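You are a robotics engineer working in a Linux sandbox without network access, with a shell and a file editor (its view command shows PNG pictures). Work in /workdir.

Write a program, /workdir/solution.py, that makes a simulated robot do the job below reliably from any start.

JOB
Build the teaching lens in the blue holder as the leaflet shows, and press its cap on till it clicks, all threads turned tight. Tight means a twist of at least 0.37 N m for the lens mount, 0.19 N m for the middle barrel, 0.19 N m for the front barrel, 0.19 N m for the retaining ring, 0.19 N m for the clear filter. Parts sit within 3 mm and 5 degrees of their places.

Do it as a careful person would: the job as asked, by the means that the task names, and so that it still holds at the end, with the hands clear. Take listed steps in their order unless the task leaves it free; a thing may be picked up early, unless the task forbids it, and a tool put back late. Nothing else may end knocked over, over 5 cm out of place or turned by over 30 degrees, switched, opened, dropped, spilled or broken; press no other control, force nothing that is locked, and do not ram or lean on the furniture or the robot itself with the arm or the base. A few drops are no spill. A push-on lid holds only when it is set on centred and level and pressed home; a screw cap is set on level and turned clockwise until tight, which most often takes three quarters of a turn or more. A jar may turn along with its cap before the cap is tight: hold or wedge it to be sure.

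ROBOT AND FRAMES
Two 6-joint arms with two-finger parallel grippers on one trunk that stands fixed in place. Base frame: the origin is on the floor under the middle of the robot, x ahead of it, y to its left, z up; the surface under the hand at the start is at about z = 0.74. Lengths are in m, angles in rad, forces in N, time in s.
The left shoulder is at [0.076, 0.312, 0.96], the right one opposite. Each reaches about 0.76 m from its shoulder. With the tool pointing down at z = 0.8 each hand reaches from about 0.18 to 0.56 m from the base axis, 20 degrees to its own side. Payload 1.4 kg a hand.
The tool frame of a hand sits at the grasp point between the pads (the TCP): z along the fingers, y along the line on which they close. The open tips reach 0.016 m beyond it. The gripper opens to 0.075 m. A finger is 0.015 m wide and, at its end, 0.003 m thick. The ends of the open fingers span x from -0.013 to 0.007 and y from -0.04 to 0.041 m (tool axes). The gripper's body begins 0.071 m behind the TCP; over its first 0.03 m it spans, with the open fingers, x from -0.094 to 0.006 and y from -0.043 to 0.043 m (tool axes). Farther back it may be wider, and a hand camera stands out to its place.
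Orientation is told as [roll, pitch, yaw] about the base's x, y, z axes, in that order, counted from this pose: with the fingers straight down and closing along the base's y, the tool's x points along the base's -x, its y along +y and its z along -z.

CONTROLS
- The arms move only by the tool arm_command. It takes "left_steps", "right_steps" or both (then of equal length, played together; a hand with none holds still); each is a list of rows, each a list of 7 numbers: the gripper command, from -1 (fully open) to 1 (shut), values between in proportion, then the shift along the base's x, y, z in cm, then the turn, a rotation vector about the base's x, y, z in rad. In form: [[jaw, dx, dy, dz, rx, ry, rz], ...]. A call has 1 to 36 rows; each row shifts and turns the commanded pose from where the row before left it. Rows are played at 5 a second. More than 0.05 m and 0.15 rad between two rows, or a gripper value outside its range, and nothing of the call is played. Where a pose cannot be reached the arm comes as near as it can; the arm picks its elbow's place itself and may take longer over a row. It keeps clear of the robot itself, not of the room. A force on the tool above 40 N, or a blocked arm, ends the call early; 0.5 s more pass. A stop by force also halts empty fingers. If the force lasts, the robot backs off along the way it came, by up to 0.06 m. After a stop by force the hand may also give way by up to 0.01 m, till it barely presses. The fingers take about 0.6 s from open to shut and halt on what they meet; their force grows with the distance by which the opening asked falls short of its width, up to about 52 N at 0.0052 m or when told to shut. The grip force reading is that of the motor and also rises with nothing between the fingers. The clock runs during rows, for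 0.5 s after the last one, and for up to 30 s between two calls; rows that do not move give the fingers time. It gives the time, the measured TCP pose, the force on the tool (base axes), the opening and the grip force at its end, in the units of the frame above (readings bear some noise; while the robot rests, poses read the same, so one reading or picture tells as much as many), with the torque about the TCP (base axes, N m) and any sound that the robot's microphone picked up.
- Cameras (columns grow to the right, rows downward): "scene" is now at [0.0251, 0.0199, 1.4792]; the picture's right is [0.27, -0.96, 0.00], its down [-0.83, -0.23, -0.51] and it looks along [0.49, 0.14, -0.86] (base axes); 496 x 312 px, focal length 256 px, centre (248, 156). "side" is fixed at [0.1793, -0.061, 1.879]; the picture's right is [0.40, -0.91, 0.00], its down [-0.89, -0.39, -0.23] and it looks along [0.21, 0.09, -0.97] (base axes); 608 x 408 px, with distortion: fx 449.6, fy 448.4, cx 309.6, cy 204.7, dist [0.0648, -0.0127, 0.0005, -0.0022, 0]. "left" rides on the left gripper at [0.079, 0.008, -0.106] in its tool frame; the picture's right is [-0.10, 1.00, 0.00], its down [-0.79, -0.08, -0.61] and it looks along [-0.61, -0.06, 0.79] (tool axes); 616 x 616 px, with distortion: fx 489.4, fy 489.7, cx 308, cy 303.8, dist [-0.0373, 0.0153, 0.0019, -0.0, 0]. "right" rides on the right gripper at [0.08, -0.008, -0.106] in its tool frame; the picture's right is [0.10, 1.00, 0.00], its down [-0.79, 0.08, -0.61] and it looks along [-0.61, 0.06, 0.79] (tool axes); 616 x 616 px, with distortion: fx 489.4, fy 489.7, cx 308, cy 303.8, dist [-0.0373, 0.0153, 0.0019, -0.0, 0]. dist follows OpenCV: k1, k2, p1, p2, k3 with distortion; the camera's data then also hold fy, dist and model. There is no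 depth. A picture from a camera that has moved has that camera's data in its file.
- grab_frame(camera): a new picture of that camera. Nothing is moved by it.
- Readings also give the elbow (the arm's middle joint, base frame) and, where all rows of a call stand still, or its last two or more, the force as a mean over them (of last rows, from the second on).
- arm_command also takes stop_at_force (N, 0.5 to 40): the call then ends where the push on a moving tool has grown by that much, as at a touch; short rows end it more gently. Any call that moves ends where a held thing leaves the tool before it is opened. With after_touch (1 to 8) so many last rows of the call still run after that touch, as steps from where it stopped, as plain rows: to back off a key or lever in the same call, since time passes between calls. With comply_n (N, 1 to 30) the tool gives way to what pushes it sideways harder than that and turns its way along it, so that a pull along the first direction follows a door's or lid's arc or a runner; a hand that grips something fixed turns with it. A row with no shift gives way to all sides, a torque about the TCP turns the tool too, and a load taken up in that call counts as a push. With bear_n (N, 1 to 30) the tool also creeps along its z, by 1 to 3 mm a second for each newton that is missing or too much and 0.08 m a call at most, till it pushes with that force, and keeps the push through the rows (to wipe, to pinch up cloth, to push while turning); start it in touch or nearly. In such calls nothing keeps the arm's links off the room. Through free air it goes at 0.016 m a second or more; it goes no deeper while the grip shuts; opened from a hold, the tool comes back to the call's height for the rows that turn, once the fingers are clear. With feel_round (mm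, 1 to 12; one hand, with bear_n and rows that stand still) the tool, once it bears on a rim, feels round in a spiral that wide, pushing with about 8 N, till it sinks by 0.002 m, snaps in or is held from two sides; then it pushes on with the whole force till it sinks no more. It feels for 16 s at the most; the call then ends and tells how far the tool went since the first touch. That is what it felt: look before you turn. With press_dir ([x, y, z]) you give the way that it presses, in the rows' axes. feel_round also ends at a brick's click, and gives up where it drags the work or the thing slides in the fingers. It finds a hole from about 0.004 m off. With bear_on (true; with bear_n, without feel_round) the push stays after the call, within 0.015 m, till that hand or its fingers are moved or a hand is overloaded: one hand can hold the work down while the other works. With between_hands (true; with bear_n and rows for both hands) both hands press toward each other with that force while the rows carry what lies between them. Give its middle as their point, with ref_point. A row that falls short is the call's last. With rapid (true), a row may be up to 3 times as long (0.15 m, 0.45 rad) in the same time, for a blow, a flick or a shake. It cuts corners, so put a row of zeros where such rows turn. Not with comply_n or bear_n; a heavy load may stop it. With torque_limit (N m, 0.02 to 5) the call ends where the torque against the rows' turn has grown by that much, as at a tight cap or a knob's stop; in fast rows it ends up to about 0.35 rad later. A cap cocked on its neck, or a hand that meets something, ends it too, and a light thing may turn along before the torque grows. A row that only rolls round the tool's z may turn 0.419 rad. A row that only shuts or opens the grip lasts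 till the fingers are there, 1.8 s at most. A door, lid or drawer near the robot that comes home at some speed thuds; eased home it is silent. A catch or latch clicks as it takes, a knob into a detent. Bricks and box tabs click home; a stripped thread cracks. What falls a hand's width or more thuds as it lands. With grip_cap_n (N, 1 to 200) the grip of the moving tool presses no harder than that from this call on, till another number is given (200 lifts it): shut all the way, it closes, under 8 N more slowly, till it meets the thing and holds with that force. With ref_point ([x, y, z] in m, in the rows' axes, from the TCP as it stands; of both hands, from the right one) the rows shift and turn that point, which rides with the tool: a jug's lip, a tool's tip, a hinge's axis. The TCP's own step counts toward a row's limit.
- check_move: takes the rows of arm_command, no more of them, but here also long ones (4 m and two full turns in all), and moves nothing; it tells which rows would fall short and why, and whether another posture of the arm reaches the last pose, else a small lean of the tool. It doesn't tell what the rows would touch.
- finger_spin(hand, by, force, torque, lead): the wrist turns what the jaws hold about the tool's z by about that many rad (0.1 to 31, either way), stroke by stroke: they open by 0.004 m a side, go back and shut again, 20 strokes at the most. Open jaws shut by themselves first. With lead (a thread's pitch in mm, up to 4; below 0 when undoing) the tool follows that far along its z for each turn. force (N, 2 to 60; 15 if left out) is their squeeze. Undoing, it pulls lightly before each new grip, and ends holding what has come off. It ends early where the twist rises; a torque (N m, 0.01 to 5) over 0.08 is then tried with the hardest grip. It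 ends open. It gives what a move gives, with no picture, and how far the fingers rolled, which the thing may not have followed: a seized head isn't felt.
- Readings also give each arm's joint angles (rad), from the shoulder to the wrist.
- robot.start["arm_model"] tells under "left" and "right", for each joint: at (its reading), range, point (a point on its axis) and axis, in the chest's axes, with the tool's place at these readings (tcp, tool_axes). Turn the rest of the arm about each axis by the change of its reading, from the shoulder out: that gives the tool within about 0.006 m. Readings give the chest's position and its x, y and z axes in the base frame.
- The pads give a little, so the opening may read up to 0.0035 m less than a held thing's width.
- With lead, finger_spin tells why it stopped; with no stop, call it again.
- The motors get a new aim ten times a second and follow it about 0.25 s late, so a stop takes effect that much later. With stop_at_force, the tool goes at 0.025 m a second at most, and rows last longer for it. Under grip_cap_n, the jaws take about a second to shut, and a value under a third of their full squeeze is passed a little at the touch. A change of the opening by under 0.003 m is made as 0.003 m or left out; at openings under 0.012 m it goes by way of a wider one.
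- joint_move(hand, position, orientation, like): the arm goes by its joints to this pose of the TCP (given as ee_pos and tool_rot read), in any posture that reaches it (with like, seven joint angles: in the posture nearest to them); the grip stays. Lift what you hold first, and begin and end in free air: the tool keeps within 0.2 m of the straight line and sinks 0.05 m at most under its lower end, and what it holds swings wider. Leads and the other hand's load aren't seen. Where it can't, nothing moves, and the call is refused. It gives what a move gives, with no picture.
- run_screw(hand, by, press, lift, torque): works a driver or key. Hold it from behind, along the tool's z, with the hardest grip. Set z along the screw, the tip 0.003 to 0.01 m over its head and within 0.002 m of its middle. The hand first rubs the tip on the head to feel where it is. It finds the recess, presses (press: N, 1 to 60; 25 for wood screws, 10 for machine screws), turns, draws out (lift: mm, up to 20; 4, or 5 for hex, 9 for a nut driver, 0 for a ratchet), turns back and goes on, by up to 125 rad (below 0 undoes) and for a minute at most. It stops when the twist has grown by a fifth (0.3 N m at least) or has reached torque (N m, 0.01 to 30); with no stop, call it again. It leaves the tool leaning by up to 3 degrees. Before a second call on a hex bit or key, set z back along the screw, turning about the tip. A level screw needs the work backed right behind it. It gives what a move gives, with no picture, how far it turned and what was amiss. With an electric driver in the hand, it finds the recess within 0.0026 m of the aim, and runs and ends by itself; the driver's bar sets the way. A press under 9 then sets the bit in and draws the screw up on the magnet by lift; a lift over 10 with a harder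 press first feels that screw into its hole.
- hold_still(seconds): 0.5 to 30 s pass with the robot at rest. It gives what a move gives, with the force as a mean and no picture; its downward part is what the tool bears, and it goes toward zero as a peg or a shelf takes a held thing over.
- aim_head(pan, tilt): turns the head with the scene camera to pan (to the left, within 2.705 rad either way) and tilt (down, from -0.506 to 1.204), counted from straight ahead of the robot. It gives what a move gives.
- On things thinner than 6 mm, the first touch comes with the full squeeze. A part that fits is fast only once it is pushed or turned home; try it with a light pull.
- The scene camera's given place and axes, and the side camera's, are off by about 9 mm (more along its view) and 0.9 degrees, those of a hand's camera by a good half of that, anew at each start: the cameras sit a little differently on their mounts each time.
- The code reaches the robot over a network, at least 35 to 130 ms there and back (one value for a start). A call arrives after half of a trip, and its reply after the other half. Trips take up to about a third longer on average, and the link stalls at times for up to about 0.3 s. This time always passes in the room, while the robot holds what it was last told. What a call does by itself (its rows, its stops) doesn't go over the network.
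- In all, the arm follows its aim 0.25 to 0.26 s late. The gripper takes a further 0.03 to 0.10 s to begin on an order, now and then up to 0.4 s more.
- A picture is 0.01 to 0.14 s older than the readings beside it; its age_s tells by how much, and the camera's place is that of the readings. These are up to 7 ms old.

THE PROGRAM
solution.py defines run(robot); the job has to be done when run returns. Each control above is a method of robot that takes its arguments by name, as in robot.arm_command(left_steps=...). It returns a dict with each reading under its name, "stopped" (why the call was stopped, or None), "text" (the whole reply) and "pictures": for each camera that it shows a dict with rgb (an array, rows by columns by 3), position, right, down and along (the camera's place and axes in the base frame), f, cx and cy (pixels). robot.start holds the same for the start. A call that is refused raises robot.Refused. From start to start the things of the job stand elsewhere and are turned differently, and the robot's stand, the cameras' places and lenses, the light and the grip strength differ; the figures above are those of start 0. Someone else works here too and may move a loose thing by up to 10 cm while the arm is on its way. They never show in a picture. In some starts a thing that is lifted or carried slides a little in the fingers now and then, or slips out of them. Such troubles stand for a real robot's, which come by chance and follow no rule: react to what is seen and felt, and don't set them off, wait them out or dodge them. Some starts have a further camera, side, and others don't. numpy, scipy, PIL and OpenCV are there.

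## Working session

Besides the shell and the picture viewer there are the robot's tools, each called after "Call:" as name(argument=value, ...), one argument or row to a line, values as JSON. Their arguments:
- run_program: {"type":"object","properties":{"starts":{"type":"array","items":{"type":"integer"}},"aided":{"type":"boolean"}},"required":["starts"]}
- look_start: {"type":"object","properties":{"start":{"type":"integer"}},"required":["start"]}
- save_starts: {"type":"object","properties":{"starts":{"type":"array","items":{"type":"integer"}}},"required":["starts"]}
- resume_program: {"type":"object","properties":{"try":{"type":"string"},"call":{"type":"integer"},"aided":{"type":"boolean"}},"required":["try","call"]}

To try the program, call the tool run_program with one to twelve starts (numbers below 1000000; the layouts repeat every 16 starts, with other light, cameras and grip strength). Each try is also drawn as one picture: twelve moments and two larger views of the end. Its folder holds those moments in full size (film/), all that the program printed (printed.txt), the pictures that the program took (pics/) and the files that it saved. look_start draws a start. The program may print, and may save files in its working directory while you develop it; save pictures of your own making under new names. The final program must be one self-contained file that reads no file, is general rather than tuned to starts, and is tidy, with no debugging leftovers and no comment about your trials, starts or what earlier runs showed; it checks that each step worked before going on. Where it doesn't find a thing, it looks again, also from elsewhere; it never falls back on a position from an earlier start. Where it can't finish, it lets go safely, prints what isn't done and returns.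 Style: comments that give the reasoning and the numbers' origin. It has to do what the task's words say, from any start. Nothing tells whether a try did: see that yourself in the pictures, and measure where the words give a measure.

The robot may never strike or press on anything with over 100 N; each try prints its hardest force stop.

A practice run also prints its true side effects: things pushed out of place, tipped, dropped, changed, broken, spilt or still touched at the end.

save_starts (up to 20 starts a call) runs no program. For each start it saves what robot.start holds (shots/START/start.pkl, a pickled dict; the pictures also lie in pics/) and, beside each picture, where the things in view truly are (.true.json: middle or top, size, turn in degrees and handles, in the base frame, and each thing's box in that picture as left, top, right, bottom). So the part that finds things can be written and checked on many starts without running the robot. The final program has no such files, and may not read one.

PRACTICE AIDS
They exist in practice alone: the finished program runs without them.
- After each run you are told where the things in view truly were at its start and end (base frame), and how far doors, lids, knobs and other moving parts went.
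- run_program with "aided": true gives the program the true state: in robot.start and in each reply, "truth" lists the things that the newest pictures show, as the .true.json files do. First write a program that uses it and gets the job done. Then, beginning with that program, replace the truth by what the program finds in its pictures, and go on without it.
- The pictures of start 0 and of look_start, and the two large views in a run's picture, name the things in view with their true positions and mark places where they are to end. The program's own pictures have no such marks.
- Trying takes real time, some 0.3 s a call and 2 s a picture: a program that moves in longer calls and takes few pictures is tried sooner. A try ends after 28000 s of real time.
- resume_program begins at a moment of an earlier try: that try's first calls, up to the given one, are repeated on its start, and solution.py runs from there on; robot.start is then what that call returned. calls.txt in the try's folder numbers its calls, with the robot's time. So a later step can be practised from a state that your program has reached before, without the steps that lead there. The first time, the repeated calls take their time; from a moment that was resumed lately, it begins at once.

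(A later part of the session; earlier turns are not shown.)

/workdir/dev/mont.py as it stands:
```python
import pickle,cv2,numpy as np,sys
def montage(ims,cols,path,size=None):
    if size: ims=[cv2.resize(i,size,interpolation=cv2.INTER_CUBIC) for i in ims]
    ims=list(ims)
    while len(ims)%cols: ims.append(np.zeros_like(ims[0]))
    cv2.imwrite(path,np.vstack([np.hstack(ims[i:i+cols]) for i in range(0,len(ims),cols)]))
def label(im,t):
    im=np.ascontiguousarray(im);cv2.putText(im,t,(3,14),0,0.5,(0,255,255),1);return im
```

```bash
cd /workdir; cat src/g_bench.py src/h_planner.py
```

```text
# ----------------------------------------------------------------------------------------------
# Looking
# ----------------------------------------------------------------------------------------------

class Record:
    """How well a loose part is known. The leaflet's drawings can pass for parts in one picture, but
    not from several places, so only then is the record sure."""

    def __init__(self):
        self.score, self.eyes, self.sure = 0.0, [], False

    def note(self, score, eye):
        if all(norm(eye - other) > 0.07 for other in self.eyes):
            self.eyes.append(eye)
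        self.score = max(self.score, score)
        self.sure = self.sure or len(self.eyes) >= (2 if self.score > 0.55 else 3)


class Bench:
    """What is known of the table, and the looking that keeps it up to date."""

    def __init__(self, robot):
        self.robot, self.last = robot, robot.start
        self.rig = Rig()
        self.hands = {side: Hand(self, side) for side in SIDES}
        self.loose = {}  # the records of the parts that have a place on the table
        self.built = []
        self.stack = HOLDER.shape
        self.heard = ""

    def call(self, name, **arguments):
        reply = getattr(self.robot, name)(**arguments)
        self.heard += str(reply.get("heard", ""))
        if "clock" in reply:
            self.last = reply
        return reply

    def resync(self):
        """A stop sets the commands of both arms to their measured poses."""
        for hand in self.hands.values():
            hand.command, hand.bias = hand.reading(), np.zeros(6)

    def picture(self, hand):
        """A view from the hand at rest. Its pose is taken from the same readings that steer the
        arm, since the place given with the picture differs from them by a millimetre."""
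        for _ in range(4):
            before = hand.read("ee_pos")
            self.call("hold_still", seconds=0.5)
            if norm(hand.read("ee_pos") - before) < 0.0005:
                break
        view = View(self.call("grab_frame", camera=hand.side)["pictures"][hand.side])
        view.q = hand.joints()
        self.rig.new_posture(hand.side, view.q)
        return view

    def shape_of(self, thing):
        return self.stack if thing is HOLDER else thing.shape

    def block_hand(self, hand, view):
        place, axes = self.rig.mount(hand.side)
        view.blocked[:] = 0
        block_gripper(view, (place, axes), float(hand.read("opening")))
        if hand.load:
            view.block((hull_points(hand.load.shape, *hand.grasp) - place) @ axes, 4)

    def measure_load(self, hand, view):
        """Finds the part between the fingers, farther afield if it has slid."""
        part, (place, axes) = hand.load, self.rig.mount(hand.side)
        opening, shape = float(hand.read("opening")), part.shape
        if part.soft:
            shape = shape.squashed(axes[1], min(1.0, opening / (2 * part.wall)))
        view.blocked[:] = 0
        foot, axis = axes.T @ (hand.grasp[0] - place), axes.T @ hand.grasp[1]
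        fits = [find(shape, view, foot, axis, 14, 0.03, 0.06)]
        if fits[0] is None or fits[0].score < 0.5:
            fits += [find(shape, view, foot, rot(axes[1] * swing) @ axis, 50, 0.1, 0.1) for swing in (-0.15, 0, 0.15)]
        fit = max(filter(None, fits), key=lambda fit: fit.score, default=None)
        say('  load', part.name, fit and ('score %.2f' % fit.score, len(fits), ((place + axes @ fit.foot - hand.grasp[0]) * 1e3).round(1).tolist(), np.degrees(np.cross(hand.grasp[1], axes @ fit.axis)).round(1).tolist()))  # DEV
        if fit is None or fit.score < 0.35 or opening < 1.2 * part.wall:
            raise Trouble(f"the {part.name} is not in the fingers")
        hand.grasp = place + axes @ fit.foot, axes @ fit.axis

    def take_in(self, hand, view, thing, fit):
        X = edge_points(self.shape_of(thing), view, fit.foot, fit.axis)[0]
        return len(X) > 0 and self.rig.learn(hand.side, view.q, thing, fit, float(np.mean((X - fit.foot) @ fit.axis)))

    def look(self, hand, view=None, seen=(), only=None):
        """Finds the known things where they are expected, nearest first since they hide one
        another, and learns from them. Returns their fits, with those already seen."""
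        view, seen, rig = view or self.picture(hand), dict(seen), self.rig
        self.block_hand(hand, view)
        eye = rig.camera(hand.side, view.q)[0]
        for thing in only or sorted([HOLDER, *self.loose], key=lambda thing: norm(rig.place(thing) - eye)):
            shape = self.shape_of(thing)
            foot, axis, G = rig.expect(hand.side, view.q, thing)
            if foot[2] < 0.03 or norm(foot) > 0.45:
                continue
            X, _, _, _, share = edge_points(shape, view, foot, axis)
            if thing not in seen and len(X) > 30 and share > (0.2 if thing is HOLDER and self.built else 0.55):
                middle = X.mean(0)
                F = frame_of(middle / norm(middle))
                A = F.T @ np.hstack([np.eye(3), -skew(middle - foot) @ frame_of(axis)[:, :2]]) @ G
                doubt = 3 * np.sqrt(np.diag(A @ rig.C @ A.T)) / norm(middle)
                reach = int(np.clip(max(doubt[:2]) * view.f[0], 7, 100))
                fit = find(shape, view, foot, axis, reach, min(doubt[2], 0.1))
                if (fit is not None and fit.score > 0.4
                        and (reach < 20 or thing is HOLDER or has_colour(thing, view, fit.foot, fit.axis))
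                        and self.take_in(hand, view, thing, fit)):
                    seen[thing] = fit
                elif share > 0.8 and thing in self.loose and (fit is None or fit.score < 0.3):
                    self.loose[thing] = Record()
                if thing is HOLDER or thing not in seen: say('  seen' if thing in seen else '  MISS', thing.name, fit and ('score %.2f share %.2f' % (fit.score, share), ((fit.foot + fit.axis * ((middle - foot) @ axis) - foot - axis * ((middle - foot) @ axis)) * 1e3).round(1).tolist()))  # DEV
            if thing in seen:
                foot, axis = seen[thing].foot, seen[thing].axis
                if thing in self.loose:
                    self.loose[thing].note(seen[thing].score, eye)
            view.block(hull_points(shape, foot, axis), 3)
        return seen

    def scan(self, hand, view=None):
        """Like look, but also tells the parts in the picture by shape and colour alone, so that new,
        moved and mistaken ones are put right."""
        view, rig = view or self.picture(hand), self.rig
        seen = self.look(hand, view)
        self.block_hand(hand, view)
        view.block(hull_points(self.stack, *rig.expect(hand.side, view.q, HOLDER)[:2]), 4)
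        eye, axes, _ = rig.camera(hand.side, view.q)
        wanted = [part for part in KIT if part not in self.built and part is not hand.load]
        for part, fit in list(sightings(wanted, view, (eye, axes))):
            foot, old = eye + axes @ fit.foot, self.loose.get(part, Record())
            beside = [other for other in self.loose if norm((rig.place(other) - foot)[:2])
                      < 0.7 * (other.shape.radius + part.shape.radius)]
            if any(other in seen and (other is part or seen[other].evidence > fit.evidence) for other in beside):
                continue
            if part not in beside and fit.score < old.score + 0.05 * old.sure:
                continue
            if any(self.loose[other].score > fit.score for other in beside if other not in seen and other is not part):
                continue
            say('  NEW', part.name, '%.2f' % fit.score, foot.round(3), 'was %.2f' % old.score, [o.name for o in beside] or '')  # DEV
            for other in beside:
                del self.loose[other]
                seen.pop(other, None)
            rig.put(part, foot, 0.02)
            self.loose[part] = Record()
            view.blocked[:] = 0
            if self.take_in(hand, view, part, fit):
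                seen[part] = fit
                self.loose[part].note(fit.score, eye)
            else: say('  (not on table)')  # DEV
        return seen

    def height_on_lens(self, hand, view, part):
        """How high the part's foot is, and how much it leans, if it shows on the lens's axis."""
        self.block_hand(hand, view)
        base, up, _ = self.rig.expect(hand.side, view.q, HOLDER)
        fits = []
        for z in np.arange(part.seat, max(self.stack.height, part.seat) + 0.005, 0.004):
            shape = Shape(np.vstack([part.shape.rings, self.stack.rings - np.array([0, 0, z, z]) / MM]), part.shape.edges)
            shape.radius, shape.height = part.shape.radius, part.shape.height
            fits.append(find(shape, view, base + up * z, up, 10, 0.0))
        fit = max(filter(None, fits), key=lambda fit: fit.evidence, default=None)
        if fit is None:
            return None
        # A picture tells directions better than distances: cut the ray to the part's top with the axis.
        top = fit.foot + fit.axis * part.shape.height
        A = np.column_stack([up, -top / norm(top)])
        solution = np.linalg.lstsq(A, -base, rcond=None)[0]
        aside, lean = norm(A @ solution + base), norm(between(up, fit.axis))
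        say('  on lens', part.name, 'score %.2f z %.1f aside %.1f lean %.1f depth %.1f' % (fit.score, (solution[0] - part.shape.height) * 1e3, aside * 1e3, math.degrees(lean), (norm(top) - solution[1]) * 1e3))  # DEV
        return (solution[0] - part.shape.height, lean) if fit.score > 0.4 and aside < 0.004 else None


# ----------------------------------------------------------------------------------------------
# Planning ways and grips
# ----------------------------------------------------------------------------------------------

PARK = {side: (np.array([0.24, 0.52 * s, 0.96]), aim(0.6 * s, 0)) for side, s in SIDES.items()}
RELAY_TILTS = np.r_[np.arange(0.35, 0.8, 0.08), np.arange(0.8, 1.05, 0.03)]


def lens_height(part):
    """The height of the lens when it is this part's turn."""
    return max([HOLDER.shape.height] + [p.seat + p.shape.height for p in KIT[:KIT.index(part)]])


def clear_height(side, p, R):
    """How far a gripping pose has to rise for the hand and its part to be above all parts."""
    return FLOOR + 0.014 - min(TABLE, lowest(hand_balls(side, p, R, WIDE_OPEN)))


class Planner(Bench):
    def posts(self, without=(), top=0.0):
        """What stands on the table, as upright cylinders; the lens at least as tall as top."""
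        x, y, _ = self.rig.place(HOLDER)
        posts = [(x, y, 0.044, TABLE + 0.024), (x, y, 0.03, TABLE + max(top, self.stack.height))]
        posts += [(x, y + d, 0.016, TABLE + 0.009) for d in (-0.055, 0.055)]  # the holder's two tabs
        return posts + [(*self.rig.place(part)[:2], part.shape.radius, TABLE + part.shape.height)
                        for part in self.loose if part not in without]

    def travel_gap(self, hand, p, R):
        load = hull_points(hand.load.shape, *hand.grasp)[::2] if hand.load else None
        balls = hand_balls(hand.side, p, R, 2 * hand.load.wall if hand.load else WIDE_OPEN, load)
        return min(gap_to_posts(balls, self.posts()[1:2]), gap_to_stand(balls), lowest(balls) - FLOOR + 0.006)

    def route(self, hand, start, goal):
        """Corners of the shortest way found above the parts and clear of the lens, or None. It keeps
        18 mm off if it can, else 8 mm; less only near an end that is itself nearer."""
        ends = [(p, self.travel_gap(hand, p, R) - 0.002) for p, R in (start, goal)]

        def detours(p, R):
            out, corners = heading(bearing(hand.side, p)), []
            for z in [p[2]] + [z for z in np.arange(0.83, 1.0, 0.025) if z > p[2]]:
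                for shift in (0 * out, -0.07 * out, -0.14 * out, 0.07 * np.cross(UP, out), -0.07 * np.cross(UP, out)):
                    if hand.reaches(np.r_[p[:2], z] + shift, R, 0.36):
                        corners.append((np.r_[p[:2], z] + shift, R))
            return corners

        def free(a, b, clearance):
            poses = line(*a, *b, 0.012, 0.1)
            for p, R in poses[2::4] + poses[::4] + poses[1::2]:
                need = min([clearance] + [gap + 0.2 * norm(p - end) for end, gap in ends])
                if self.travel_gap(hand, p, R) < need or not hand.reaches(p, R, 0.36):
                    return False
            return True

        if free(start, goal, 0.018):
            return [goal]
        for clearance in (0.018, 0.008):
            firsts = [corner for corner in detours(*start) if free(start, corner, clearance)]
            lasts = [corner for corner in detours(*goal) if free(corner, goal, clearance)]
            ways = [[start, a, b, goal] for a in firsts for b in lasts]
            for way in sorted(ways, key=lambda way: sum(norm(a[0] - b[0]) for a, b in zip(way, way[1:]))):
                if free(way[1], way[2], clearance):
                    return way[1:]
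        return None

    def travel(self, hand, p, R):
        """Moves a hand through free air. Only one arm works at a time; the other waits aside."""
        other = self.hands["left" if hand.side == "right" else "right"]
        if p is not PARK[hand.side][0] and norm(other.pose()[0] - PARK[other.side][0]) > 0.06:
            self.travel(other, *PARK[other.side])
        start = hand.pose()
        corners = self.route(hand, start, (p, R))
        if corners is None:
            raise Trouble(f"no free way for the {hand.side} hand to {p.round(3)}")
        hand.bias = np.zeros(6)
        poses = []
        for a, b in zip([start] + corners, corners):
            poses += line(*a, *b, 0.03, 0.12) + [b]  # a still row, so that the corner isn't cut
        hand.move(poses + [(p, R)])

    def viewpoint(self, hand, target, yaw, tilt, distance):
        """The tool pose from which the target shows in the free upper part of the picture."""
        R = aim(yaw, tilt)
        place, axes = self.rig.mount(hand.side)
        ray = axes @ [0, -0.33, 1]
        return target - R @ (place + ray / norm(ray) * distance), R

    def go_to_see(self, hand, target, swing=0.0, tilt=-0.3, distance=0.34):
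        """Brings the camera to look at a place, as steeply as the arm allows. False if it can't."""
        hand.jaw = -1.0
        for tilt in np.arange(tilt, 0.75, 0.1):
            pose = self.viewpoint(hand, target, bearing(hand.side, target) + swing, tilt, distance)
            if hand.reaches(*pose) and self.travel_gap(hand, *pose) > 0.03 and self.route(hand, hand.pose(), pose):
                self.travel(hand, *pose)
                return True
        return False

    def grip_gap(self, hand, part, foot, yaw, tilt, posts):
        """The room around the open hand on its way down to a part; negative if it's out of reach."""
        p, R = grip_pose(part, foot, yaw, tilt)
        balls = hand_balls(hand.side, p, R, jaw_gap(part))
        body = balls[balls[:, 3] > 0]
        if not (lowest(body) > TABLE + 0.001 and hand.reaches(p, R, 0.45)
                and hand.reaches(p + UP * clear_height(hand.side, p, R), R, 0.4)):
            return -1.0
        # The arm is modelled more coarsely than the fingers, so stand and lens get a wider berth.
        return min(gap_to_stand(balls) - 0.005, gap_to_posts(body, posts[1:2]) - 0.008,
                   *(gap_to_posts(balls + [0, 0, z, 0], posts) for z in (0, 0.015)))

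    def best_grip(self, hand, part, foot, tilts, posts, room=0.003):
        """(cost, yaw, tilt) of the best way to take a part, or None. Wanted: 12 mm of room, the
        first of the tilts, the hand in line with the arm, and the elbow not nearly straight."""
        grips = []
        for rank, tilt in enumerate(tilts):
            for swing in sorted(np.arange(-1.5, 1.51, 0.15), key=abs):
                cost = 0.2 * abs(swing) + 0.1 * rank
                if grips and cost >= min(grips)[0]:
                    break
                yaw = bearing(hand.side, foot) + swing
                gap = self.grip_gap(hand, part, foot, yaw, tilt, posts)
                if gap > room:
                    elbow = self.rig.motors_for(hand.side, *grip_pose(part, foot, yaw, tilt))[2]
                    grips.append((cost + 100 * max(0.0, 0.012 - gap) + 2 * max(0.0, 0.7 - elbow), yaw, tilt))
        return min(grips, default=None)

    def building_tilts(self, part):
        """Tilts with which the left hand can bring this part onto the lens and turn it there."""
        hand, place = self.hands["left"], self.rig.place(HOLDER)
        swing = 0.6 if part.fit == "thread" else 0
        for tilt in np.arange(0.42, 0.7, 0.04):
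            if all(hand.reaches(*grip_pose(part, place + UP * (lens_height(part) + 0.015), bearing("left", place) + s,
                                           tilt), 0.65) for s in (-swing, swing)):
                break
        return [tilt, tilt + 0.05, tilt + 0.1]

    def relay_grips(self, part, posts, room=0.003):
        """(cost, yaw, tilt, side) for each hand that can take the part at all, the best first."""
        foot = self.rig.place(part)
        grips = [(self.best_grip(hand, part, foot, RELAY_TILTS, posts, room), side) for side, hand in self.hands.items()]
        return sorted((*grip, side) for grip, side in grips if grip)

    def free_spot(self, hand, part, tilt, away_from=None):
        """A place and yaw where this hand can set the part down, such that the left one can take it
        up when its turn comes. It keeps to x < 0.56, well in front of the leaflet."""
        left, now, then = self.hands["left"], self.posts([part]), self.posts([part], lens_height(part))
        spots = []
        for x in np.arange(0.28, 0.56, 0.02):
            for y in np.arange(-0.2, 0.6, 0.02):
                spot = np.array([x, y, TABLE])
                room = gap_to_posts(np.array([[x, y, TABLE, part.shape.radius]]), now)
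                far = max(norm((spot - shoulder(side))[:2]) for side in ("left", hand.side))
                if room > 0.018 and far < 0.55 and (away_from is None or norm(spot - away_from) > 0.22):
                    spots.append((norm(spot - self.rig.place(part)) * 0.5 + 2 * max(0.0, far - 0.47)
                                  + 6 * max(0.0, 0.05 - room), x, y))
        tilts = self.building_tilts(part)[:1]
        for _, x, y in sorted(spots):
            spot = np.array([x, y, TABLE])
            down = self.best_grip(hand, part, spot, [tilt], now, 0.008)
            if down and self.best_grip(left, part, spot, tilts, then, 0.008):
                return spot, down[1]
        return None
```

```bash
cd /workdir; cat src/i_handler.py src/j_job.py; cat dev/devtools.py dev/res.py dev/main.py
```

```text
# ----------------------------------------------------------------------------------------------
# Finding, taking up and setting down the parts
# ----------------------------------------------------------------------------------------------

# Places to look at, each for the arm on its side. From 0.34 m a picture covers about 0.4 by 0.3 m.
STATIONS = [("left" if y > -0.1 else "right", np.array([x, y, TABLE]))
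            for i, y in enumerate((0.2, 0.4, 0.6, 0.02, -0.18, -0.4)) for x in (0.32, 0.47, 0.62)[::(-1) ** (i + 1)]]
# Swing, tilt and distance of views of the holder that differ enough to tell the joints' errors apart.
CALIBRATION_VIEWS = [(0, -0.1, 0.33), (0.6, 0.1, 0.28), (-0.6, -0.1, 0.28), (-0.5, 0.4, 0.26), (0.1, 0.3, 0.22)]


class Handler(Planner):
    def blue_places(self):
        """Places of the blue patches in the work area as the head camera sees it, largest first."""
        for pan in (0.2, -0.4, 0.7):
            self.call("aim_head", pan=pan, tilt=1.0)
            view = View(self.call("grab_frame", camera="scene")["pictures"]["scene"])
            red, green, blue = np.moveaxis(view.rgb.astype(int), 2, 0)
            _, _, stats, centres = cv2.connectedComponentsWithStats(((blue - red > 35) & (blue - green > 15)).astype(np.uint8))
            eye, axes = view.given
            for i in np.argsort(-stats[1:, cv2.CC_STAT_AREA])[:3] + 1:
                ray = axes @ view.rays(centres[i])[0]
                place = eye + ray * (TABLE + 0.015 - eye[2]) / ray[2]
                if in_work_area(place):
                    yield np.r_[place[:2], TABLE]

    def calibrate(self, hand):
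        """Learns an arm's errors afresh from views of the holder, which can't be mistaken for anything
        else. False unless all views but one at most agree."""
        rig, found = self.rig, []
        rig.forget(hand.side)
        for swing, tilt, distance in CALIBRATION_VIEWS:
            if self.go_to_see(hand, rig.place(HOLDER), swing, tilt, distance):
                view = self.picture(hand)
                if not found:
                    rig.reset(rig.first[hand.side] + rig.MOUNT, *measure_mount(hand.side, [view]))
                seen = self.look(hand, view, only=[HOLDER])
                found.append(bool(seen))
                if seen:
                    self.look(hand, view, seen)
        return any(found) and found.count(False) < 2

    def survey(self):
        """Finds the holder and all parts, and calibrates both arms on the way."""
        left, right = self.hands.values()
        for hand in (left, right):
            hand.move(line(*hand.pose(), *PARK[hand.side], 0.04, 0.12))
        for place in self.blue_places():
            self.rig.put(HOLDER, place, 0.015)
            if self.calibrate(left):
                break
        else:
            raise Trouble("the holder was not found")
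        for hand in (left, right):
            if hand is right and not self.calibrate(right):
                self.calibrate(right)
            for target in [target for side, target in STATIONS if side == hand.side]:
                if self.go_to_see(hand, target):
                    self.scan(hand)

    def is_sure(self, part):
        return part in self.loose and self.loose[part].sure

    def confirm(self, part):
        """Looks from several sides at the place where the part is thought to be."""
        place = self.rig.place(part)
        hand = self.hands["left" if place[1] > -0.1 else "right"]
        for swing in (0.0, 0.45, -0.45):
            if self.go_to_see(hand, self.rig.place(part), swing, distance=0.27):
                self.scan(hand)
            if self.is_sure(part) or part not in self.loose:
                break
        return self.is_sure(part)

    def search(self, part):
        """Looks for a part where it was last seen, then everywhere, then from other sides."""
        last = self.rig.place(part)
        say('search', part.name, last, part in self.loose and self.loose[part].score)  # DEV
        if in_work_area(last) and self.confirm(part):
            return
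        for swing, distance in ((0, 0.3), (0.6, 0.27), (-0.6, 0.27)):
            for side, target in sorted(STATIONS, key=lambda station: norm(station[1] - last)):
                self.loose.pop(part, None)
                if self.go_to_see(self.hands[side], target, swing, distance=distance):
                    self.scan(self.hands[side])
                if part in self.loose and self.confirm(part):
                    return
        self.loose.pop(part, None)
        raise Trouble(f"the {part.name} was not found")

    def take_stock(self):
        """Makes sure of every part that is left: each is also an obstacle, and only when all are
        accounted for can none have been taken for a similar one."""
        for _ in range(2 * len(KIT)):
            unsure = [part for part in KIT if part not in self.built and not self.is_sure(part)]
            if not unsure:
                return
            self.search(min(unsure, key=lambda part: part not in self.loose))

    def pick(self, hand, part, yaw, tilt):
        """Takes the part up. False if things turn out not to stand as the grip was planned for."""
        rig, planned = self.rig, self.rig.place(part)
        hand.jaw = jaw_command(jaw_gap(part))
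        p, R = grip_pose(part, planned, yaw, tilt)
        p = p + UP * clear_height(hand.side, p, R)
        for distance in np.arange(0.16, 0.24, 0.01):
            pose = self.viewpoint(hand, planned + UP * part.shape.height / 2, yaw, tilt, distance)
            if hand.reaches(*pose) and self.travel_gap(hand, *pose) > 0.016:
                p = pose[0]
                break
        self.travel(hand, p, R)
        if part not in self.scan(hand):
            self.loose[part] = Record()
            return False
        if (norm(rig.place(part) - planned) > 0.006
                or self.grip_gap(hand, part, rig.place(part), yaw, tilt, self.posts([part])) < 0.0015):
            return False
        p, R = grip_pose(part, rig.place(part), yaw, tilt)
        above = p + UP * clear_height(hand.side, p, R)
        self.travel(hand, above, R)
        hand.go(p + UP * 0.004, R)
        if part not in self.look(hand):
            hand.go(above, R)
            return False
        hand.settle(*grip_pose(part, rig.place(part), yaw, tilt), within=0.0007)
        hand.grip(part, rig.place(part))
        del self.loose[part]
        p, R = hand.pose()
        hand.go(np.r_[p[:2], above[2]], R, step=0.02)
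        self.measure_load(hand, self.picture(hand))
        return True

    def lower(self, hand, base, yaw, entry):
        """Lowers the held part along the vertical through base till it rests; returns the height of
        its foot. Above the height entry, where it is still free, its drift is steered against. A
        push of a few newtons tells resting on something from the joints' sticking."""
        least, stalls = 1.0, 0
        for step in range(50):
            miss = hand.held()[0] - base
            say('    foot', (miss * 1e3).round(1))  # DEV
            stalls = stalls + 1 if miss[2] > least - 0.0007 else 0
            if stalls == 4:
                break
            least = min(least, miss[2])
            if step and not stalls and miss[2] > entry - 0.002:
                hand.bias[:2] -= 0.6 * miss[:2]
            hand.bias[2] = 0
            pose = hand.pose_to_hold(base + UP * (miss[2] - (0.002 if stalls else 0.004)), yaw)
            hand.move([pose] * 2, push=stalls and 1 + 0.7 * stalls)
        return miss[2]

    def set_down(self, hand, spot, yaw):
        part = hand.load
        p, R = hand.pose_to_hold(spot, yaw)
        rise = clear_height(hand.side, p, R)
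        self.travel(hand, p + UP * rise, R)
        view = self.picture(hand)
        self.measure_load(hand, view)
        self.scan(hand, view)
        hand.go(*hand.pose_to_hold(spot + UP * 0.012, yaw))
        if self.lower(hand, spot, yaw, 0.0) > 0.005:
            raise Trouble(f"something is in the way of the {part.name}")
        self.rig.put(part, hand.held()[0], 0.002)
        self.loose[part] = Record()
        self.loose[part].sure = True
        hand.let_go()
        p, R = hand.pose()
        hand.go(p + UP * rise, R, step=0.02)
        self.look(hand)

    def relay(self, part, away_from=None):
        """Moves a part to a free spot that is handy for the left arm. False if there is no way to."""
        for _, yaw, tilt, side in self.relay_grips(part, self.posts([part])):
            hand = self.hands[side]
            if self.free_spot(hand, part, tilt, away_from):
                say('relay', part.name, side, '%.2f %.2f' % (yaw, tilt))  # DEV
                if self.pick(hand, part, yaw, tilt):
                    self.put_aside(hand, away_from)
                return True
        return False

    def put_aside(self, hand, away_from=None):
        R = hand.pose_to_hold(np.zeros(3), 0.0)[1]
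        spot = self.free_spot(hand, hand.load, math.acos(-R[2, 2]), away_from)
        if spot is None:
            raise Trouble(f"no room to set the {hand.load.name} down")
        self.set_down(hand, *spot)

    def make_room(self):
        """Moves away, while that can still be done, the parts that the growing lens would shut in."""
        for part in KIT[len(self.built) + 1:]:
            for _ in range(3):
                self.take_stock()
                if norm(self.rig.place(part) - self.rig.place(HOLDER)) > 0.3:
                    break
                posts = self.posts(KIT[:KIT.index(part) + 1], lens_height(part))
                if any(self.best_grip(hand, part, self.rig.place(part), RELAY_TILTS, posts, 0.006)
                       for hand in self.hands.values()) or not self.relay(part):
                    break

    def fetch(self, part):
        """Gets the part into the left hand: as it stands, else by way of a free spot, else after
        moving a neighbour that is in the way."""
        left = self.hands["left"]
        for _ in range(10):
            self.take_stock()
            foot = self.rig.place(part)
            grip = self.best_grip(left, part, foot, self.building_tilts(part), self.posts([part]))
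            say('fetch', part.name, foot, grip and np.round(grip, 2))  # DEV
            if grip:
                if self.pick(left, part, *grip[1:]):
                    return
            elif not self.relay(part):
                near = sorted(set(self.loose) - {part}, key=lambda other: norm(self.rig.place(other) - foot))
                if not any(self.relay_grips(part, self.posts([part, other])) and self.relay(other, foot)
                           for other in near[:3]):
                    break
        raise Trouble(f"the {part.name} could not be taken")


# ----------------------------------------------------------------------------------------------
# Building the lens
# ----------------------------------------------------------------------------------------------

class Job(Handler):
    def look_at_work(self, hand):
        """One picture shows both the held part and the lens, so their offset is free of the arm's errors."""
        view = self.picture(hand)
        self.measure_load(hand, view)
        self.look(hand, view)
        say('    held', ((hand.held()[0] - self.rig.place(HOLDER)) * 1e3).round(1)); truly(self, hand.load.name)  # DEV

    def insert(self, hand):
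        """Brings the held part down onto its seat, or onto the start of its thread."""
        part, rig = hand.load, self.rig
        yaw = bearing(hand.side, rig.place(HOLDER)) + (0.6 if part.fit == "thread" else 0)
        above = max(self.stack.height, FLOOR - TABLE) + 0.014
        self.travel(hand, *hand.pose_to_hold(rig.place(HOLDER) + UP * above, yaw))
        self.look_at_work(hand)
        for _ in range(4):
            for _ in range(3):
                p, R = hand.pose_to_hold(rig.place(HOLDER) + UP * (self.stack.height + 0.007), yaw)
                hand.go(p, R)
                hand.settle(p, R, hand.grasp[0], tries=2)
                self.look_at_work(hand)
                if norm((hand.held()[0] - rig.place(HOLDER))[:2]) < 0.0015:
                    break
            checkpoint(self, 'hover ' + part.name)  # DEV
            base = rig.place(HOLDER)
            for radius in (0.002, 0.004, 0.006, None):
                z = self.lower(hand, base, yaw, part.entry)
                if z < part.rest + 0.0025:
                    return
                if radius:  # It stands on a rim: rub it round in a small circle till it finds the bore.
                    circle = [base + UP * (z - 0.002) + heading(a) * radius for a in np.linspace(0, 2 * math.pi, 10)]
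                    hand.move([hand.pose_to_hold(foot, yaw) for foot in circle], push=2.0)
            self.look_at_work(hand)
            hand.bias = np.zeros(6)
        raise Trouble(f"the {part.name} does not go in")

    def swung(self, p, R, angle, step):
        """Poses that turn a pose about the lens's axis."""
        base, n = self.rig.place(HOLDER), max(1, math.ceil(abs(angle) / step))
        turns = [turn(angle * k / n) for k in range(1, n + 1)]
        return [(base + T @ (p - base), T @ R) for T in turns]

    def swing_range(self, hand, part, tilt):
        """The yaws between which the hand can turn a part on the lens."""
        base = self.rig.place(HOLDER)
        ends = []
        for step in (-0.1, 0.1):
            yaw = bearing(hand.side, base)
            for _ in range(12):
                if not hand.reaches(*grip_pose(part, base + UP * (part.rest + 0.003), yaw + step, tilt), 0.6):
                    break
                yaw += step
            ends.append(yaw)
        return ends

    def regrip(self, hand, part, z, yaw, tilt):
        """Lets go, swings the open fingers round to this yaw and grips again, with the part's foot at z."""
        hand.let_go()
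        foot, now = self.rig.place(HOLDER) + UP * z, yaw_of(hand.pose()[1])
        p, R = grip_pose(part, foot + UP * 0.002, now, tilt)
        hand.move([(p, R)] + self.swung(p, R, yaw - now, 0.14))
        hand.settle(*grip_pose(part, foot, yaw, tilt), within=0.0008)
        hand.grip(part, foot, firm=True)

    def screw(self, hand, part):
        """Turns the part in, stroke by stroke, and tightens it."""
        tilt = self.building_tilts(part)[0]
        low, high = self.swing_range(hand, part, tilt)
        turned = 0.0
        while turned < part.turns * 2 * math.pi + 5:
            p, R = hand.pose()
            hand.bias[2:] = 0
            # A firmer push on the first stroke makes the thread catch.
            stopped = hand.play(self.swung(p, R, low - yaw_of(R), 0.1), push=1.0 if turned else 3.0, torque_limit=0.4)
            turned += yaw_of(R) - yaw_of(hand.pose()[1])
            z = part.seat + (part.rest - part.seat) * max(0.0, 1 - turned / (part.turns * 2 * math.pi))
            say('    turned %.2f' % turned, ((hand.held()[0] - self.rig.place(HOLDER)) * 1e3).round(1))  # DEV
            if stopped or hand.read("ft_torque")[2] > 0.25:
                self.regrip(hand, part, z, (low + high) / 2 + 0.3, tilt)
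                if self.tighten(hand, part):
                    return
                turned += 0.6
            self.regrip(hand, part, z, high, tilt)
        raise Trouble(f"the thread of the {part.name} does not catch")

    def tighten(self, hand, part):
        """Twists in small steps up to 0.2 N m more than is asked (the reading is good to 0.05 N m,
        and the fingers slip only at over 1 N m). False if the part just turns on."""
        for pose in self.swung(*hand.pose(), -0.6, 0.03):
            hand.move([pose] * 3, push=1.0)
            if hand.read("ft_torque")[2] > max(part.torque + 0.2, 0.5):
                return True
        return False

    def press(self, hand):
        """Presses the cap harder and harder till it snaps home; push fits take 30 N at the most."""
        p, R = hand.pose()
        for force in np.arange(5.0, 33.0, 3.0):
            hand.move([(p, R)] * 3, push=force)
            say('    press', force, ((hand.held()[0] - self.rig.place(HOLDER)) * 1e3).round(1))  # DEV
            if "snap" in self.heard or "click" in self.heard:
                return
        raise Trouble("the cap does not click")

    def withdraw(self, hand, part):
        """Lifts the open hand off the lens and returns the part's height and lean as seen from there."""
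        p, R = hand.pose()
        top = TABLE + max(self.stack.height, part.rest + part.shape.height)
        hand.bias = np.zeros(6)
        hand.go(np.r_[p[:2], max(top + 0.035, 0.82)], R, step=0.015)
        view = self.picture(hand)
        self.look(hand, view)
        truly(self, part.name)  # DEV
        return self.height_on_lens(hand, view, part)

    def recover(self):
        """After a mishap: lifts the hands clear, and sets down what they still hold."""
        for hand in self.hands.values():
            part, (p, R) = hand.load, hand.pose()
            hand.bias = np.zeros(6)
            foot = hand.held()[0] if part else p
            over_lens = norm((foot - self.rig.place(HOLDER))[:2]) < 0.04
            rise = max(FLOOR, TABLE + self.stack.height * over_lens) + 0.014 - foot[2]
            if rise > 0:
                hand.play(line(p, R, p + UP * rise, R, 0.01, 0.1) + [(p + UP * rise, R)])
            if part:
                try:
                    self.measure_load(hand, self.picture(hand))
                except Trouble:
                    hand.load = None
                    hand.set_jaws(WIDE_OPEN)
                    self.rig.put(part, foot, 0.03)
                    truly(self, part.name)  # DEV
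                    if self.robot.truth and self.robot.truth[part.name]['tilt'] > 8: raise RuntimeError('tipped')  # DEV
                else:
                    self.put_aside(hand)

    def fit(self, part):
        hand = self.hands["left"]
        self.make_room()
        self.fetch(part)
        self.heard = ""
        self.insert(hand)
        if part.fit != "loose":
            hand.set_jaws(0)
        if part.fit == "thread":
            self.screw(hand, part)
        elif part.fit == "snap":
            self.press(hand)
        hand.let_go()
        found = self.withdraw(hand, part)
        if found is None or abs(found[0] - part.seat) > 0.0025 or found[1] > 0.07:
            say('NOT SEATED', part.name, found)  # DEV

    def add(self, part):
        for _ in range(6):
            try:
                self.fit(part)
                break
            except Trouble as trouble:
                say('TROUBLE', trouble, [(h.load.name, h.held()[0]) for h in self.hands.values() if h.load])  # DEV
                self.recover()
        else:
            raise Trouble(f"the {part.name} could not be fitted")
        self.built.append(part)
        self.stack = self.stack.carrying(part.shape, part.seat)
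        checkpoint(self, 'built ' + part.name)  # DEV

    def build(self):
        if not self.loose:
            self.survey()
            checkpoint(self, 'surveyed')  # DEV
        for part in KIT[len(self.built):]:
            self.add(part)
        self.travel(self.hands["left"], *PARK["left"])
        say('DONE')  # DEV


# ---- development only
import pickle, traceback, time, sys
np.set_printoptions(precision=4, suppress=True, linewidth=200)


def say(*a):
    with open('say.txt', 'a') as f:
        print(*a, file=f)


class Recorder:
    def __init__(s, robot, n=0):
        s.r = robot; s.start = robot.start; s.Refused = robot.Refused; s.n = n; s.log = []; s.truth = {}; s.job = None; s.wall = {}; s.t0 = time.time()
        s.std = set(robot.start) | {h + x for h in SIDES for x in ('_mean force', " joints allow a turn about the tool's z of")} | {'truth'}
        s.note(robot.start)

    def note(s, r):
        for t in r.get('truth') or []:
            s.truth[t['name']] = t

    def __getattr__(s, name):
        def f(**k):
            t0 = time.time(); r = getattr(s.r, name)(**k); s.n += 1; s.note(r); s.wall[name] = s.wall.get(name, 0) + time.time() - t0
            e = dict(n=s.n, name=name, k=k, r={a: b for a, b in r.items() if a not in ('pictures', 'text')})
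            if name == 'grab_frame':
                e['state'] = freeze(s.job); say('#%d picture' % s.n, k['camera'])
            elif name == 'arm_command':
                h = 'left' if 'left_steps' in k else 'right'; e['cmd0'] = s.job.hands[h].command
                p, R = s.job.rig.tool(h, np.array(r[h + '_joint angles'])[[0, 1, 3, 4, 5, 6]])
                say('#%d t=%.0f %s rows %d' % (s.n, r['clock'], h[0], len(k[h + '_steps'])), 'p', p, 'yaw %.2f' % yaw_of(R), 'F', r.get(h + '_mean force') or r[h + '_force'], 'T', r[h + '_ft_torque'],
                    'op', r[h + '_opening'], r[h + '_finger_force'], {a: b for a, b in k.items() if 'steps' not in a} or '', r['stopped'] or '', {a: b for a, b in r.items() if a not in s.std} or '')
            s.log.append(e)
            return r
        return f

    def save(s):
        pickle.dump(s.log, open('log.pkl', 'wb')); say('TIME wall %.0f cpu %.0f' % (time.time() - s.t0, time.process_time()), {k: round(v) for k, v in s.wall.items()})


def freeze(job):
    ix = lambda p: None if p is None else THINGS.index(p)
    d = {k: v for k, v in job.__dict__.items() if k not in ('robot', 'hands', 'rig', 'stack', 'last')}
    import io
    class P(pickle.Pickler):
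        def persistent_id(s, o): return ('part', THINGS.index(o)) if isinstance(o, Part) else ('record', pickle.dumps(o.__dict__)) if isinstance(o, Record) else None
    b = io.BytesIO()
    P(b).dump(dict(job=d, rig=job.rig.__dict__, stack=job.stack.__dict__, last={a: v for a, v in job.last.items() if a not in ('pictures', 'text')},
                   hands={h: {k: v for k, v in x.__dict__.items() if k not in ('job', 'rig')} for h, x in job.hands.items()}))
    return b.getvalue()


def thaw(job, data):
    import io
    class U(pickle.Unpickler):
        def persistent_load(s, i):
            if i[0] == 'part': return THINGS[i[1]]
            r = Record(); r.__dict__.update(pickle.loads(i[1])); return r
    d = U(io.BytesIO(data)).load()
    job.__dict__.update(d['job']); job.rig.__dict__.update(d['rig'])
    for h in SIDES: job.hands[h].__dict__.update(d['hands'][h])
    job.stack = HOLDER.shape
    for p in job.built: job.stack = job.stack.carrying(p.shape, p.seat)
    return d


def checkpoint(job, tag):
    rec = job.robot
    pickle.dump((freeze(job), rec.truth), open('state_%d.pkl' % rec.n, 'wb')); say('== CHECKPOINT', rec.n, tag)


def truly(job, *names):
    for n in names:
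        t = job.robot.truth.get(n)
        if t: say('  TRUTH', n, t['centre'], 'foot', t['foot_top_z'], 'yaw', t['yaw'], 'tilt', t['tilt'])


def harness(robot, body, resume=None):
    rec = Recorder(robot, resume[1] if resume else 0); job = Job(rec); rec.job = job
    if resume:
        try:
            data, truth = pickle.load(open('/workdir/runs/%s/state_%d.pkl' % resume, 'rb'))
        except FileNotFoundError:
            data, truth = next(e['state'] for e in pickle.load(open('/workdir/runs/%s/log.pkl' % resume[0], 'rb')) if e['n'] == resume[1]), {}
        thaw(job, data); rec.truth = truth
        if 'clock' not in robot.start:
            job.last = thaw(job, data)['last']; rec.std |= set(job.last)
    try:
        body(job)
    except Exception:
        say('ERROR', ' < '.join('%s:%d' % (f.name, f.lineno) for f in traceback.extract_tb(sys.exc_info()[2])[:0:-1]), repr(sys.exc_info()[1])); print(traceback.format_exc().strip().split('\n')[-1][:200])
    finally:
        rec.save()
RESUME = None


def run(robot):
    harness(robot, Job.build, RESUME)
```

```bash
cd /workdir; ls runs | tail -12; cat dev/off.py dev/plan.py dev/pics.py show.py; grep -n "search\|NEW clear" runs/031_start2/say.txt | head -30
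```

```text
027_start1
028_start1
029_start1
030_start1
031_start1
031_start10
031_start15
031_start2
031_start3
031_start6
031_start8
031_start9
import sys,pickle,os,json,glob,time
import lib
from lib import *
from pics import picmap
lib.say=lambda *a:None
def load_pic(run,f):
    d=json.load(open(f'/workdir/runs/{run}/pics/{f[:-4]}.json'));d['rgb']=cv2.imread(f'/workdir/runs/{run}/pics/{f}')[...,::-1].copy();return d
class Fake:
    Refused=Exception
    def __init__(s,start): s.start=start
def open_run(run):
    log=pickle.load(open(f'/workdir/runs/{run}/log.pkl','rb'));m=picmap(run)
    truth={}
    for e in log:
        for t in e['r'].get('truth') or []: truth.setdefault(t['name'],t)
    start=next(e['r'] for e in log if 'clock' in e['r'])
    return log,m,truth,start
def at(run,log,m,start,n):
    """job and view at picture call n"""
    e=next(e for e in log if e['n']==n);job=Job(Fake(start));thaw(job,e['state']);job.last=thaw(job,e['state'])['last']
    pic=load_pic(run,m[n]);side=e['k']['camera']
    job.robot.grab_frame=lambda camera:{'pictures':{camera:pic}}
    hand=job.hands[side];return job,hand,job.picture(hand)
SURVEYS=sorted(os.path.basename(r) for r in glob.glob('/workdir/runs/02[01]_*'))
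# dry run of the planning, with an ideal arm and perfect sight
from off import *
import random
LAY={int(r.split('start')[1])%16:r for r in SURVEYS}
HOLD={}
def layout(k):
    f='lay%d.pkl'%k
    if not os.path.exists(f):
        run=LAY[k];log,m,truth,start=open_run(run);rig=Rig();rig.__dict__.update(pickle.load(open('rig_%s.pkl'%run,'rb')))
        pickle.dump((truth,rig.place(HOLDER),start),open(f,'wb'))
    return pickle.load(open(f,'rb'))
class Robot:
    Refused=Exception
    def __init__(s,start): s.start=start;s.state={k:v for k,v in start.items() if k!='truth'};s.rows=0;s.gap=(1,None);s.pgap=(1,None)
    def arm_command(s,**k):
        side='left' if 'left_steps' in k else 'right';job=s.job;hand=job.hands[side];p,R=hand.reading()
        for row in k[side+'_steps']:
            p=p+np.array(row[1:4])/100;R=rot(row[4:])@R;s.rows+=1
            q=inverse(side,p,R);assert in_range(q,0.25),(side,p,q)
            pt,Rt=job.rig.tool(side,q);op=max((1-row[0])/2*0.075,2*hand.load.wall if hand.load else 0)
            b=hand_balls(side,pt,Rt,op,hull_points(hand.load.shape,*hand.grasp)[::2] if hand.load else None)
            L=s.leaf;n=heading(math.radians(L['yaw']+90));t=np.array([-n[1],n[0],0]);d=b[:,:3]-np.r_[L['centre'][:2],TABLE]
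            u,v,h=d@n+L['size'][1]/2,abs(d@t)-L['size'][0]/2,d[:,2]
            front=(-u+0.5*h)*0.894;g=np.max([front,v,h-0.265],0)-b[:,3]
            if g.min()<s.gap[0]: s.gap=(g.min(),s.doing,pt.round(3))
            others=[(*s.true[x][:2],x.shape.radius,TABLE+x.shape.height) for x in s.true if x is not hand.load and norm((s.true[x]-pt)[:2])>0.02]
            g=gap_to_posts(b,others)
            if g<s.pgap[0]: s.pgap=(g,s.doing,pt.round(3))
        s.state[side+'_ee_pos']=p;s.state[side+'_tool_rot']=Rotation.from_matrix(R@DOWN).as_euler('xyz');s.state[side+'_opening']=(1-row[0])/2*0.075;s.state[side+'_finger_force']=15.0;s.state['stopped']=None
        return dict(s.state)
    def hold_still(s,**k): return dict(s.state)
class Dry(Job):
    def picture(s,hand): s.npic+=1;return None
    def look(s,hand,view=None,seen=(),only=None):
        if view is None: s.npic+=1
        for p in s.loose: s.loose[p].sure=True
        return {p:None for p in [HOLDER,*s.loose]}
    scan=look
    def measure_load(s,hand,view): s.robot.true.pop(hand.load,None)
    def lower(s,hand,base,yaw,entry):
        z=hand.load.rest if entry else 0
        if not entry: s.robot.true[hand.load]=base
        hand.go(*hand.pose_to_hold(base+UP*z,yaw));return z
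    def screw(s,hand,part):
        t=s.building_tilts(part)[0];lo,hi=s.swing_range(hand,part,t);s.txt.append('swing %.1f'%(hi-lo))
        p,R=hand.pose();hand.move(s.swung(p,R,lo-yaw_of(R),0.1));p,R=hand.pose();hand.move(s.swung(p,R,hi-yaw_of(R),0.1));p,R=hand.pose();hand.move(s.swung(p,R,(hi+lo)/2-yaw_of(R),0.1))
    def press(s,hand): pass
    def height_on_lens(s,hand,view,part): return part.seat,0
    def pick(s,hand,part,yaw,tilt):
        r=s.robot;r.doing=part.name
        if s.rng.random()<s.pmove:
            for _ in range(100):
                q=s.rig.place(part)+heading(s.rng.uniform(0,6.3))*s.rng.uniform(0.04,0.1)
                if 0.27<q[0]<0.66 and -0.5<q[1]<0.7 and gap_to_posts(np.array([[*q,part.shape.radius]]),s.posts([part]))>0.015:
                    s.rig.put(part,q,0.001);r.true[part]=q;s.txt.append('moved %s %s'%(part.name,q[:2].round(2)));return False
        return Job.pick(s,hand,part,yaw,tilt)
def work(a):
    k,seed=a;truth,H,start=layout(k);r=Robot(start);job=Dry(r);r.job=job;r.leaf=truth['leaflet'];job.txt=txt=[];job.npic=0;r.doing='survey'
    lib.say=lambda *a:txt.append(' '.join(map(str,a))) if a[0] in('relay','search') else None;lib.truly=lib.checkpoint=lambda *a:None
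    job.rng=rng=np.random.default_rng(seed*16+k);job.pmove=0.15 if seed else 0;rig=job.rig
    for side in SIDES:
        if seed: rig.x[rig.first[side]+rig.ZEROS]=rng.normal(0,0.03,6);rig.x[rig.first[side]+rig.FOOT[:2]]=rng.normal(0,0.008,2)
    rig.put(HOLDER,H,0.001);r.true={}
    for p in KIT: rig.put(p,np.array(truth[p.name]['centre']),0.001);job.loose[p]=Record();job.loose[p].sure=True;r.true[p]=rig.place(p)
    t0=time.time();res='ok'
    try:
        for hand in job.hands.values(): hand.move(line(*hand.pose(), *PARK[hand.side], 0.04, 0.12))
        miss=[(side[0],t[:2].round(2).tolist()) for side,t in STATIONS if not job.go_to_see(job.hands[side],t)]
        cal=[sum(job.go_to_see(h,H,*v) for v in CALIBRATION_VIEWS) for h in job.hands.values()]
        if miss or min(cal)<5: txt.append('unseen %s cal %s'%(miss,cal))
        job.build()
    except Exception as e:
        import traceback
        res='FAIL %r %s'%(e,' < '.join(f.name for f in traceback.extract_tb(sys.exc_info()[2])[:0:-1]))
    sw=[float(t[6:]) for t in txt if t.startswith('swing')]
    return '%d/%d %s %.0fs leaf %.0f %s parts %.0f %s swing %s | %s'%(k,seed,res,time.time()-t0,r.gap[0]*1e3,r.gap[1] if r.gap[0]<0.015 else '',r.pgap[0]*1e3,r.pgap[1] if r.pgap[0]<0.003 else '',min(sw,default=0),'; '.join(t.replace('relay ','').replace(' lens cell','') for t in txt if not t.startswith('swing')) if res!='ok' or V else sum(t.startswith('relay') for t in txt))
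V=os.environ.get('V')
if __name__=='__main__':
    from multiprocessing import Pool
    ks=eval(sys.argv[1]);seeds=eval(sys.argv[2])
    for l in Pool(2).imap(work,[(k,s) for s in seeds for k in ks]): print(l,flush=True)
import sys,pickle,os,cv2,numpy as np,re
from mont import *
def picmap(run):
    """call number -> picture file"""
    log=pickle.load(open(f'/workdir/runs/{run}/log.pkl','rb'))
    calls=[e['n'] for e in log if e['name']=='grab_frame']
    files=sorted((f for f in os.listdir(f'/workdir/runs/{run}/pics') if f.endswith('.png') and not f.startswith('000')),key=lambda f:int(f.split('_')[0]))
    return dict(zip(calls[::-1],files[::-1]))
if __name__=='__main__':
    run=sys.argv[1];m=picmap(run);ims=[]
    box=os.environ.get('BOX');g=float(os.environ.get('G',0.7))
    for n in sys.argv[2:]:
        im=cv2.imread(f'/workdir/runs/{run}/pics/{m[int(n)]}');im=(255*(im/255.)**g).astype(np.uint8)
        if box: x0,y0,x1,y1=map(int,box.split(','));im=im[y0:y1,x0:x1]
        s=int(os.environ.get('S',500));im=cv2.resize(im,(s,int(s*im.shape[0]/im.shape[1])),interpolation=cv2.INTER_CUBIC)
        ims.append(label(im,n+' '+m[int(n)]))
    montage(ims,min(len(ims),int(os.environ.get('C',3))),'/workdir/v/a.png')
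#!/usr/bin/env python3
"""show.py RUN [from [to]] [-v]: compact log"""
import sys,re,os,glob
a=[x for x in sys.argv[1:] if x!='-v'];v='-v' in sys.argv
run=sorted(glob.glob('/workdir/runs/*'+a[0]+('' if 'start' in a[0] and a[0][-1].isdigit() else '*')))[-1]
lo,hi=(int(a[1]) if len(a)>1 else 0),(int(a[2]) if len(a)>2 else 10**6)
n=0;out=[];surveyed=lo>0
for l in open(run+'/say.txt'):
    l=l.rstrip('\n');m=re.match(r'#(\d+)',l)
    if m: n=int(m[1])
    if not l or not lo<=n<=hi: continue
    l=re.sub(r'\s+',' ',l) if l[0]!=' ' else ' '+re.sub(r'\s+',' ',l.strip())
    l=re.sub(r"score |share |'|was 0.00|lens cell|t=\d+ |rows ",'',l).replace(', ',',')
    l=re.sub(r' T \[[^]]*,(-?[\d.]+)\]',r' Tz \1',l);l=re.sub(r'\{stop.*','',l);l=l.replace('; the commanded pose is now the measured one','')
    if not v:
        if m and not re.search('stopped|heard|reach|blocked|left the',l): continue
        if re.match(r' (foot|seen|held|TRUTH|turned)',l) or 'CHECKPOINT' in l and 'hover' in l: continue
        q=re.match(r' load .*\(([\d.]+),(\d),\[(.*?)\],\[(.*?)\]',l)
        if q and float(q[1])>0.5 and max(abs(float(x)) for x in (q[3]+','+q[4]).split(','))<2: continue
        if 'torque grew' in l and 'heard' not in l: continue
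        if re.match(r'(fetch|relay| MISS holder| press)',l) and '-a' not in os.environ.get('O','') or 'CHECKPOINT' in l and 'surveyed' not in l and not os.environ.get('O'): continue
        if l.startswith(' NEW') and not surveyed: continue
        surveyed|='surveyed' in l
        if ' 1 p' in l and 'op 0.05' in l and 'row 1 (left hand): the held thing left' in l: continue
        q=re.match(r' on lens (.*?) +([\d.]+) z ([\d.]+) aside ([\d.]+) lean ([\d.]+)',l)
        if q: l=' %s %s'%(q[1][:3],q[3]+('' if float(q[2])>0.55 and float(q[4])<1 and float(q[5])<1.5 else '(%s %s %s)'%(q[2],q[4],q[5])))
        if l[0]==' ': l=' %d:'%n+l[1:]
    else: l=l.replace(' picture left','').replace(' picture right','r')
    out.append((' |'+l[1:]) if l[0]==' ' else '\n'+l[:int(os.environ.get('W',250))])
print(os.path.basename(run),''.join(out).replace('\n== CHECKPOINT',' =='))
76:search clear filter [0.   0.   0.74] False
86:  NEW clear filter 0.71 [0.295 0.23  0.744] was 0.00 
143:  NEW clear filter 0.70 [0.296 0.23  0.742] was 0.00 
199:  NEW clear filter 0.75 [0.295 0.23  0.746] was 0.00 
239:  NEW clear filter 0.45 [0.787 0.314 0.738] was 0.00 
243:  NEW clear filter 0.55 [0.8   0.369 0.743] was 0.00 
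253:search clear filter [0.801  0.3695 0.74  ] False
256:  NEW clear filter 0.52 [0.801 0.347 0.739] was 0.00 
279:  NEW clear filter 0.71 [0.295 0.23  0.741] was 0.00 
327:  NEW clear filter 0.70 [0.295 0.23  0.741] was 0.00 
356:  NEW clear filter 0.42 [0.782 0.314 0.74 ] was 0.00 
360:  NEW clear filter 0.53 [0.795 0.368 0.741] was 0.00 
400:search clear filter [0.7943 0.3693 0.74  ] False
404:  NEW clear filter 0.50 [0.794 0.347 0.743] was 0.00 
427:  NEW clear filter 0.71 [0.295 0.23  0.741] was 0.00 
475:  NEW clear filter 0.70 [0.296 0.23  0.744] was 0.00 
504:  NEW clear filter 0.42 [0.784 0.315 0.739] was 0.00 
508:  NEW clear filter 0.56 [0.794 0.37  0.743] was 0.00 
528:  NEW clear filter 0.73 [0.295 0.229 0.74 ] was 0.00 
555:search clear filter [0.2954 0.2293 0.74  ] False
603:  NEW clear filter 0.67 [0.295 0.23  0.744] was 0.00 
651:  NEW clear filter 0.70 [0.295 0.229 0.745] was 0.00 
673:  NEW clear filter 0.43 [0.786 0.317 0.738] was 0.00 
677:  NEW clear filter 0.49 [0.795 0.366 0.741] was 0.00 
702:search clear filter [0.7964 0.3662 0.74  ] False
706:  NEW clear filter 0.52 [0.792 0.349 0.743] was 0.00 
770:  NEW clear filter 0.70 [0.296 0.229 0.741] was 0.00 
799:  NEW clear filter 0.43 [0.785 0.316 0.739] was 0.00 
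803:  NEW clear filter 0.59 [0.792 0.367 0.744] was 0.00 
823:  NEW clear filter 0.71 [0.295 0.229 0.74 ] was 0.00 
```

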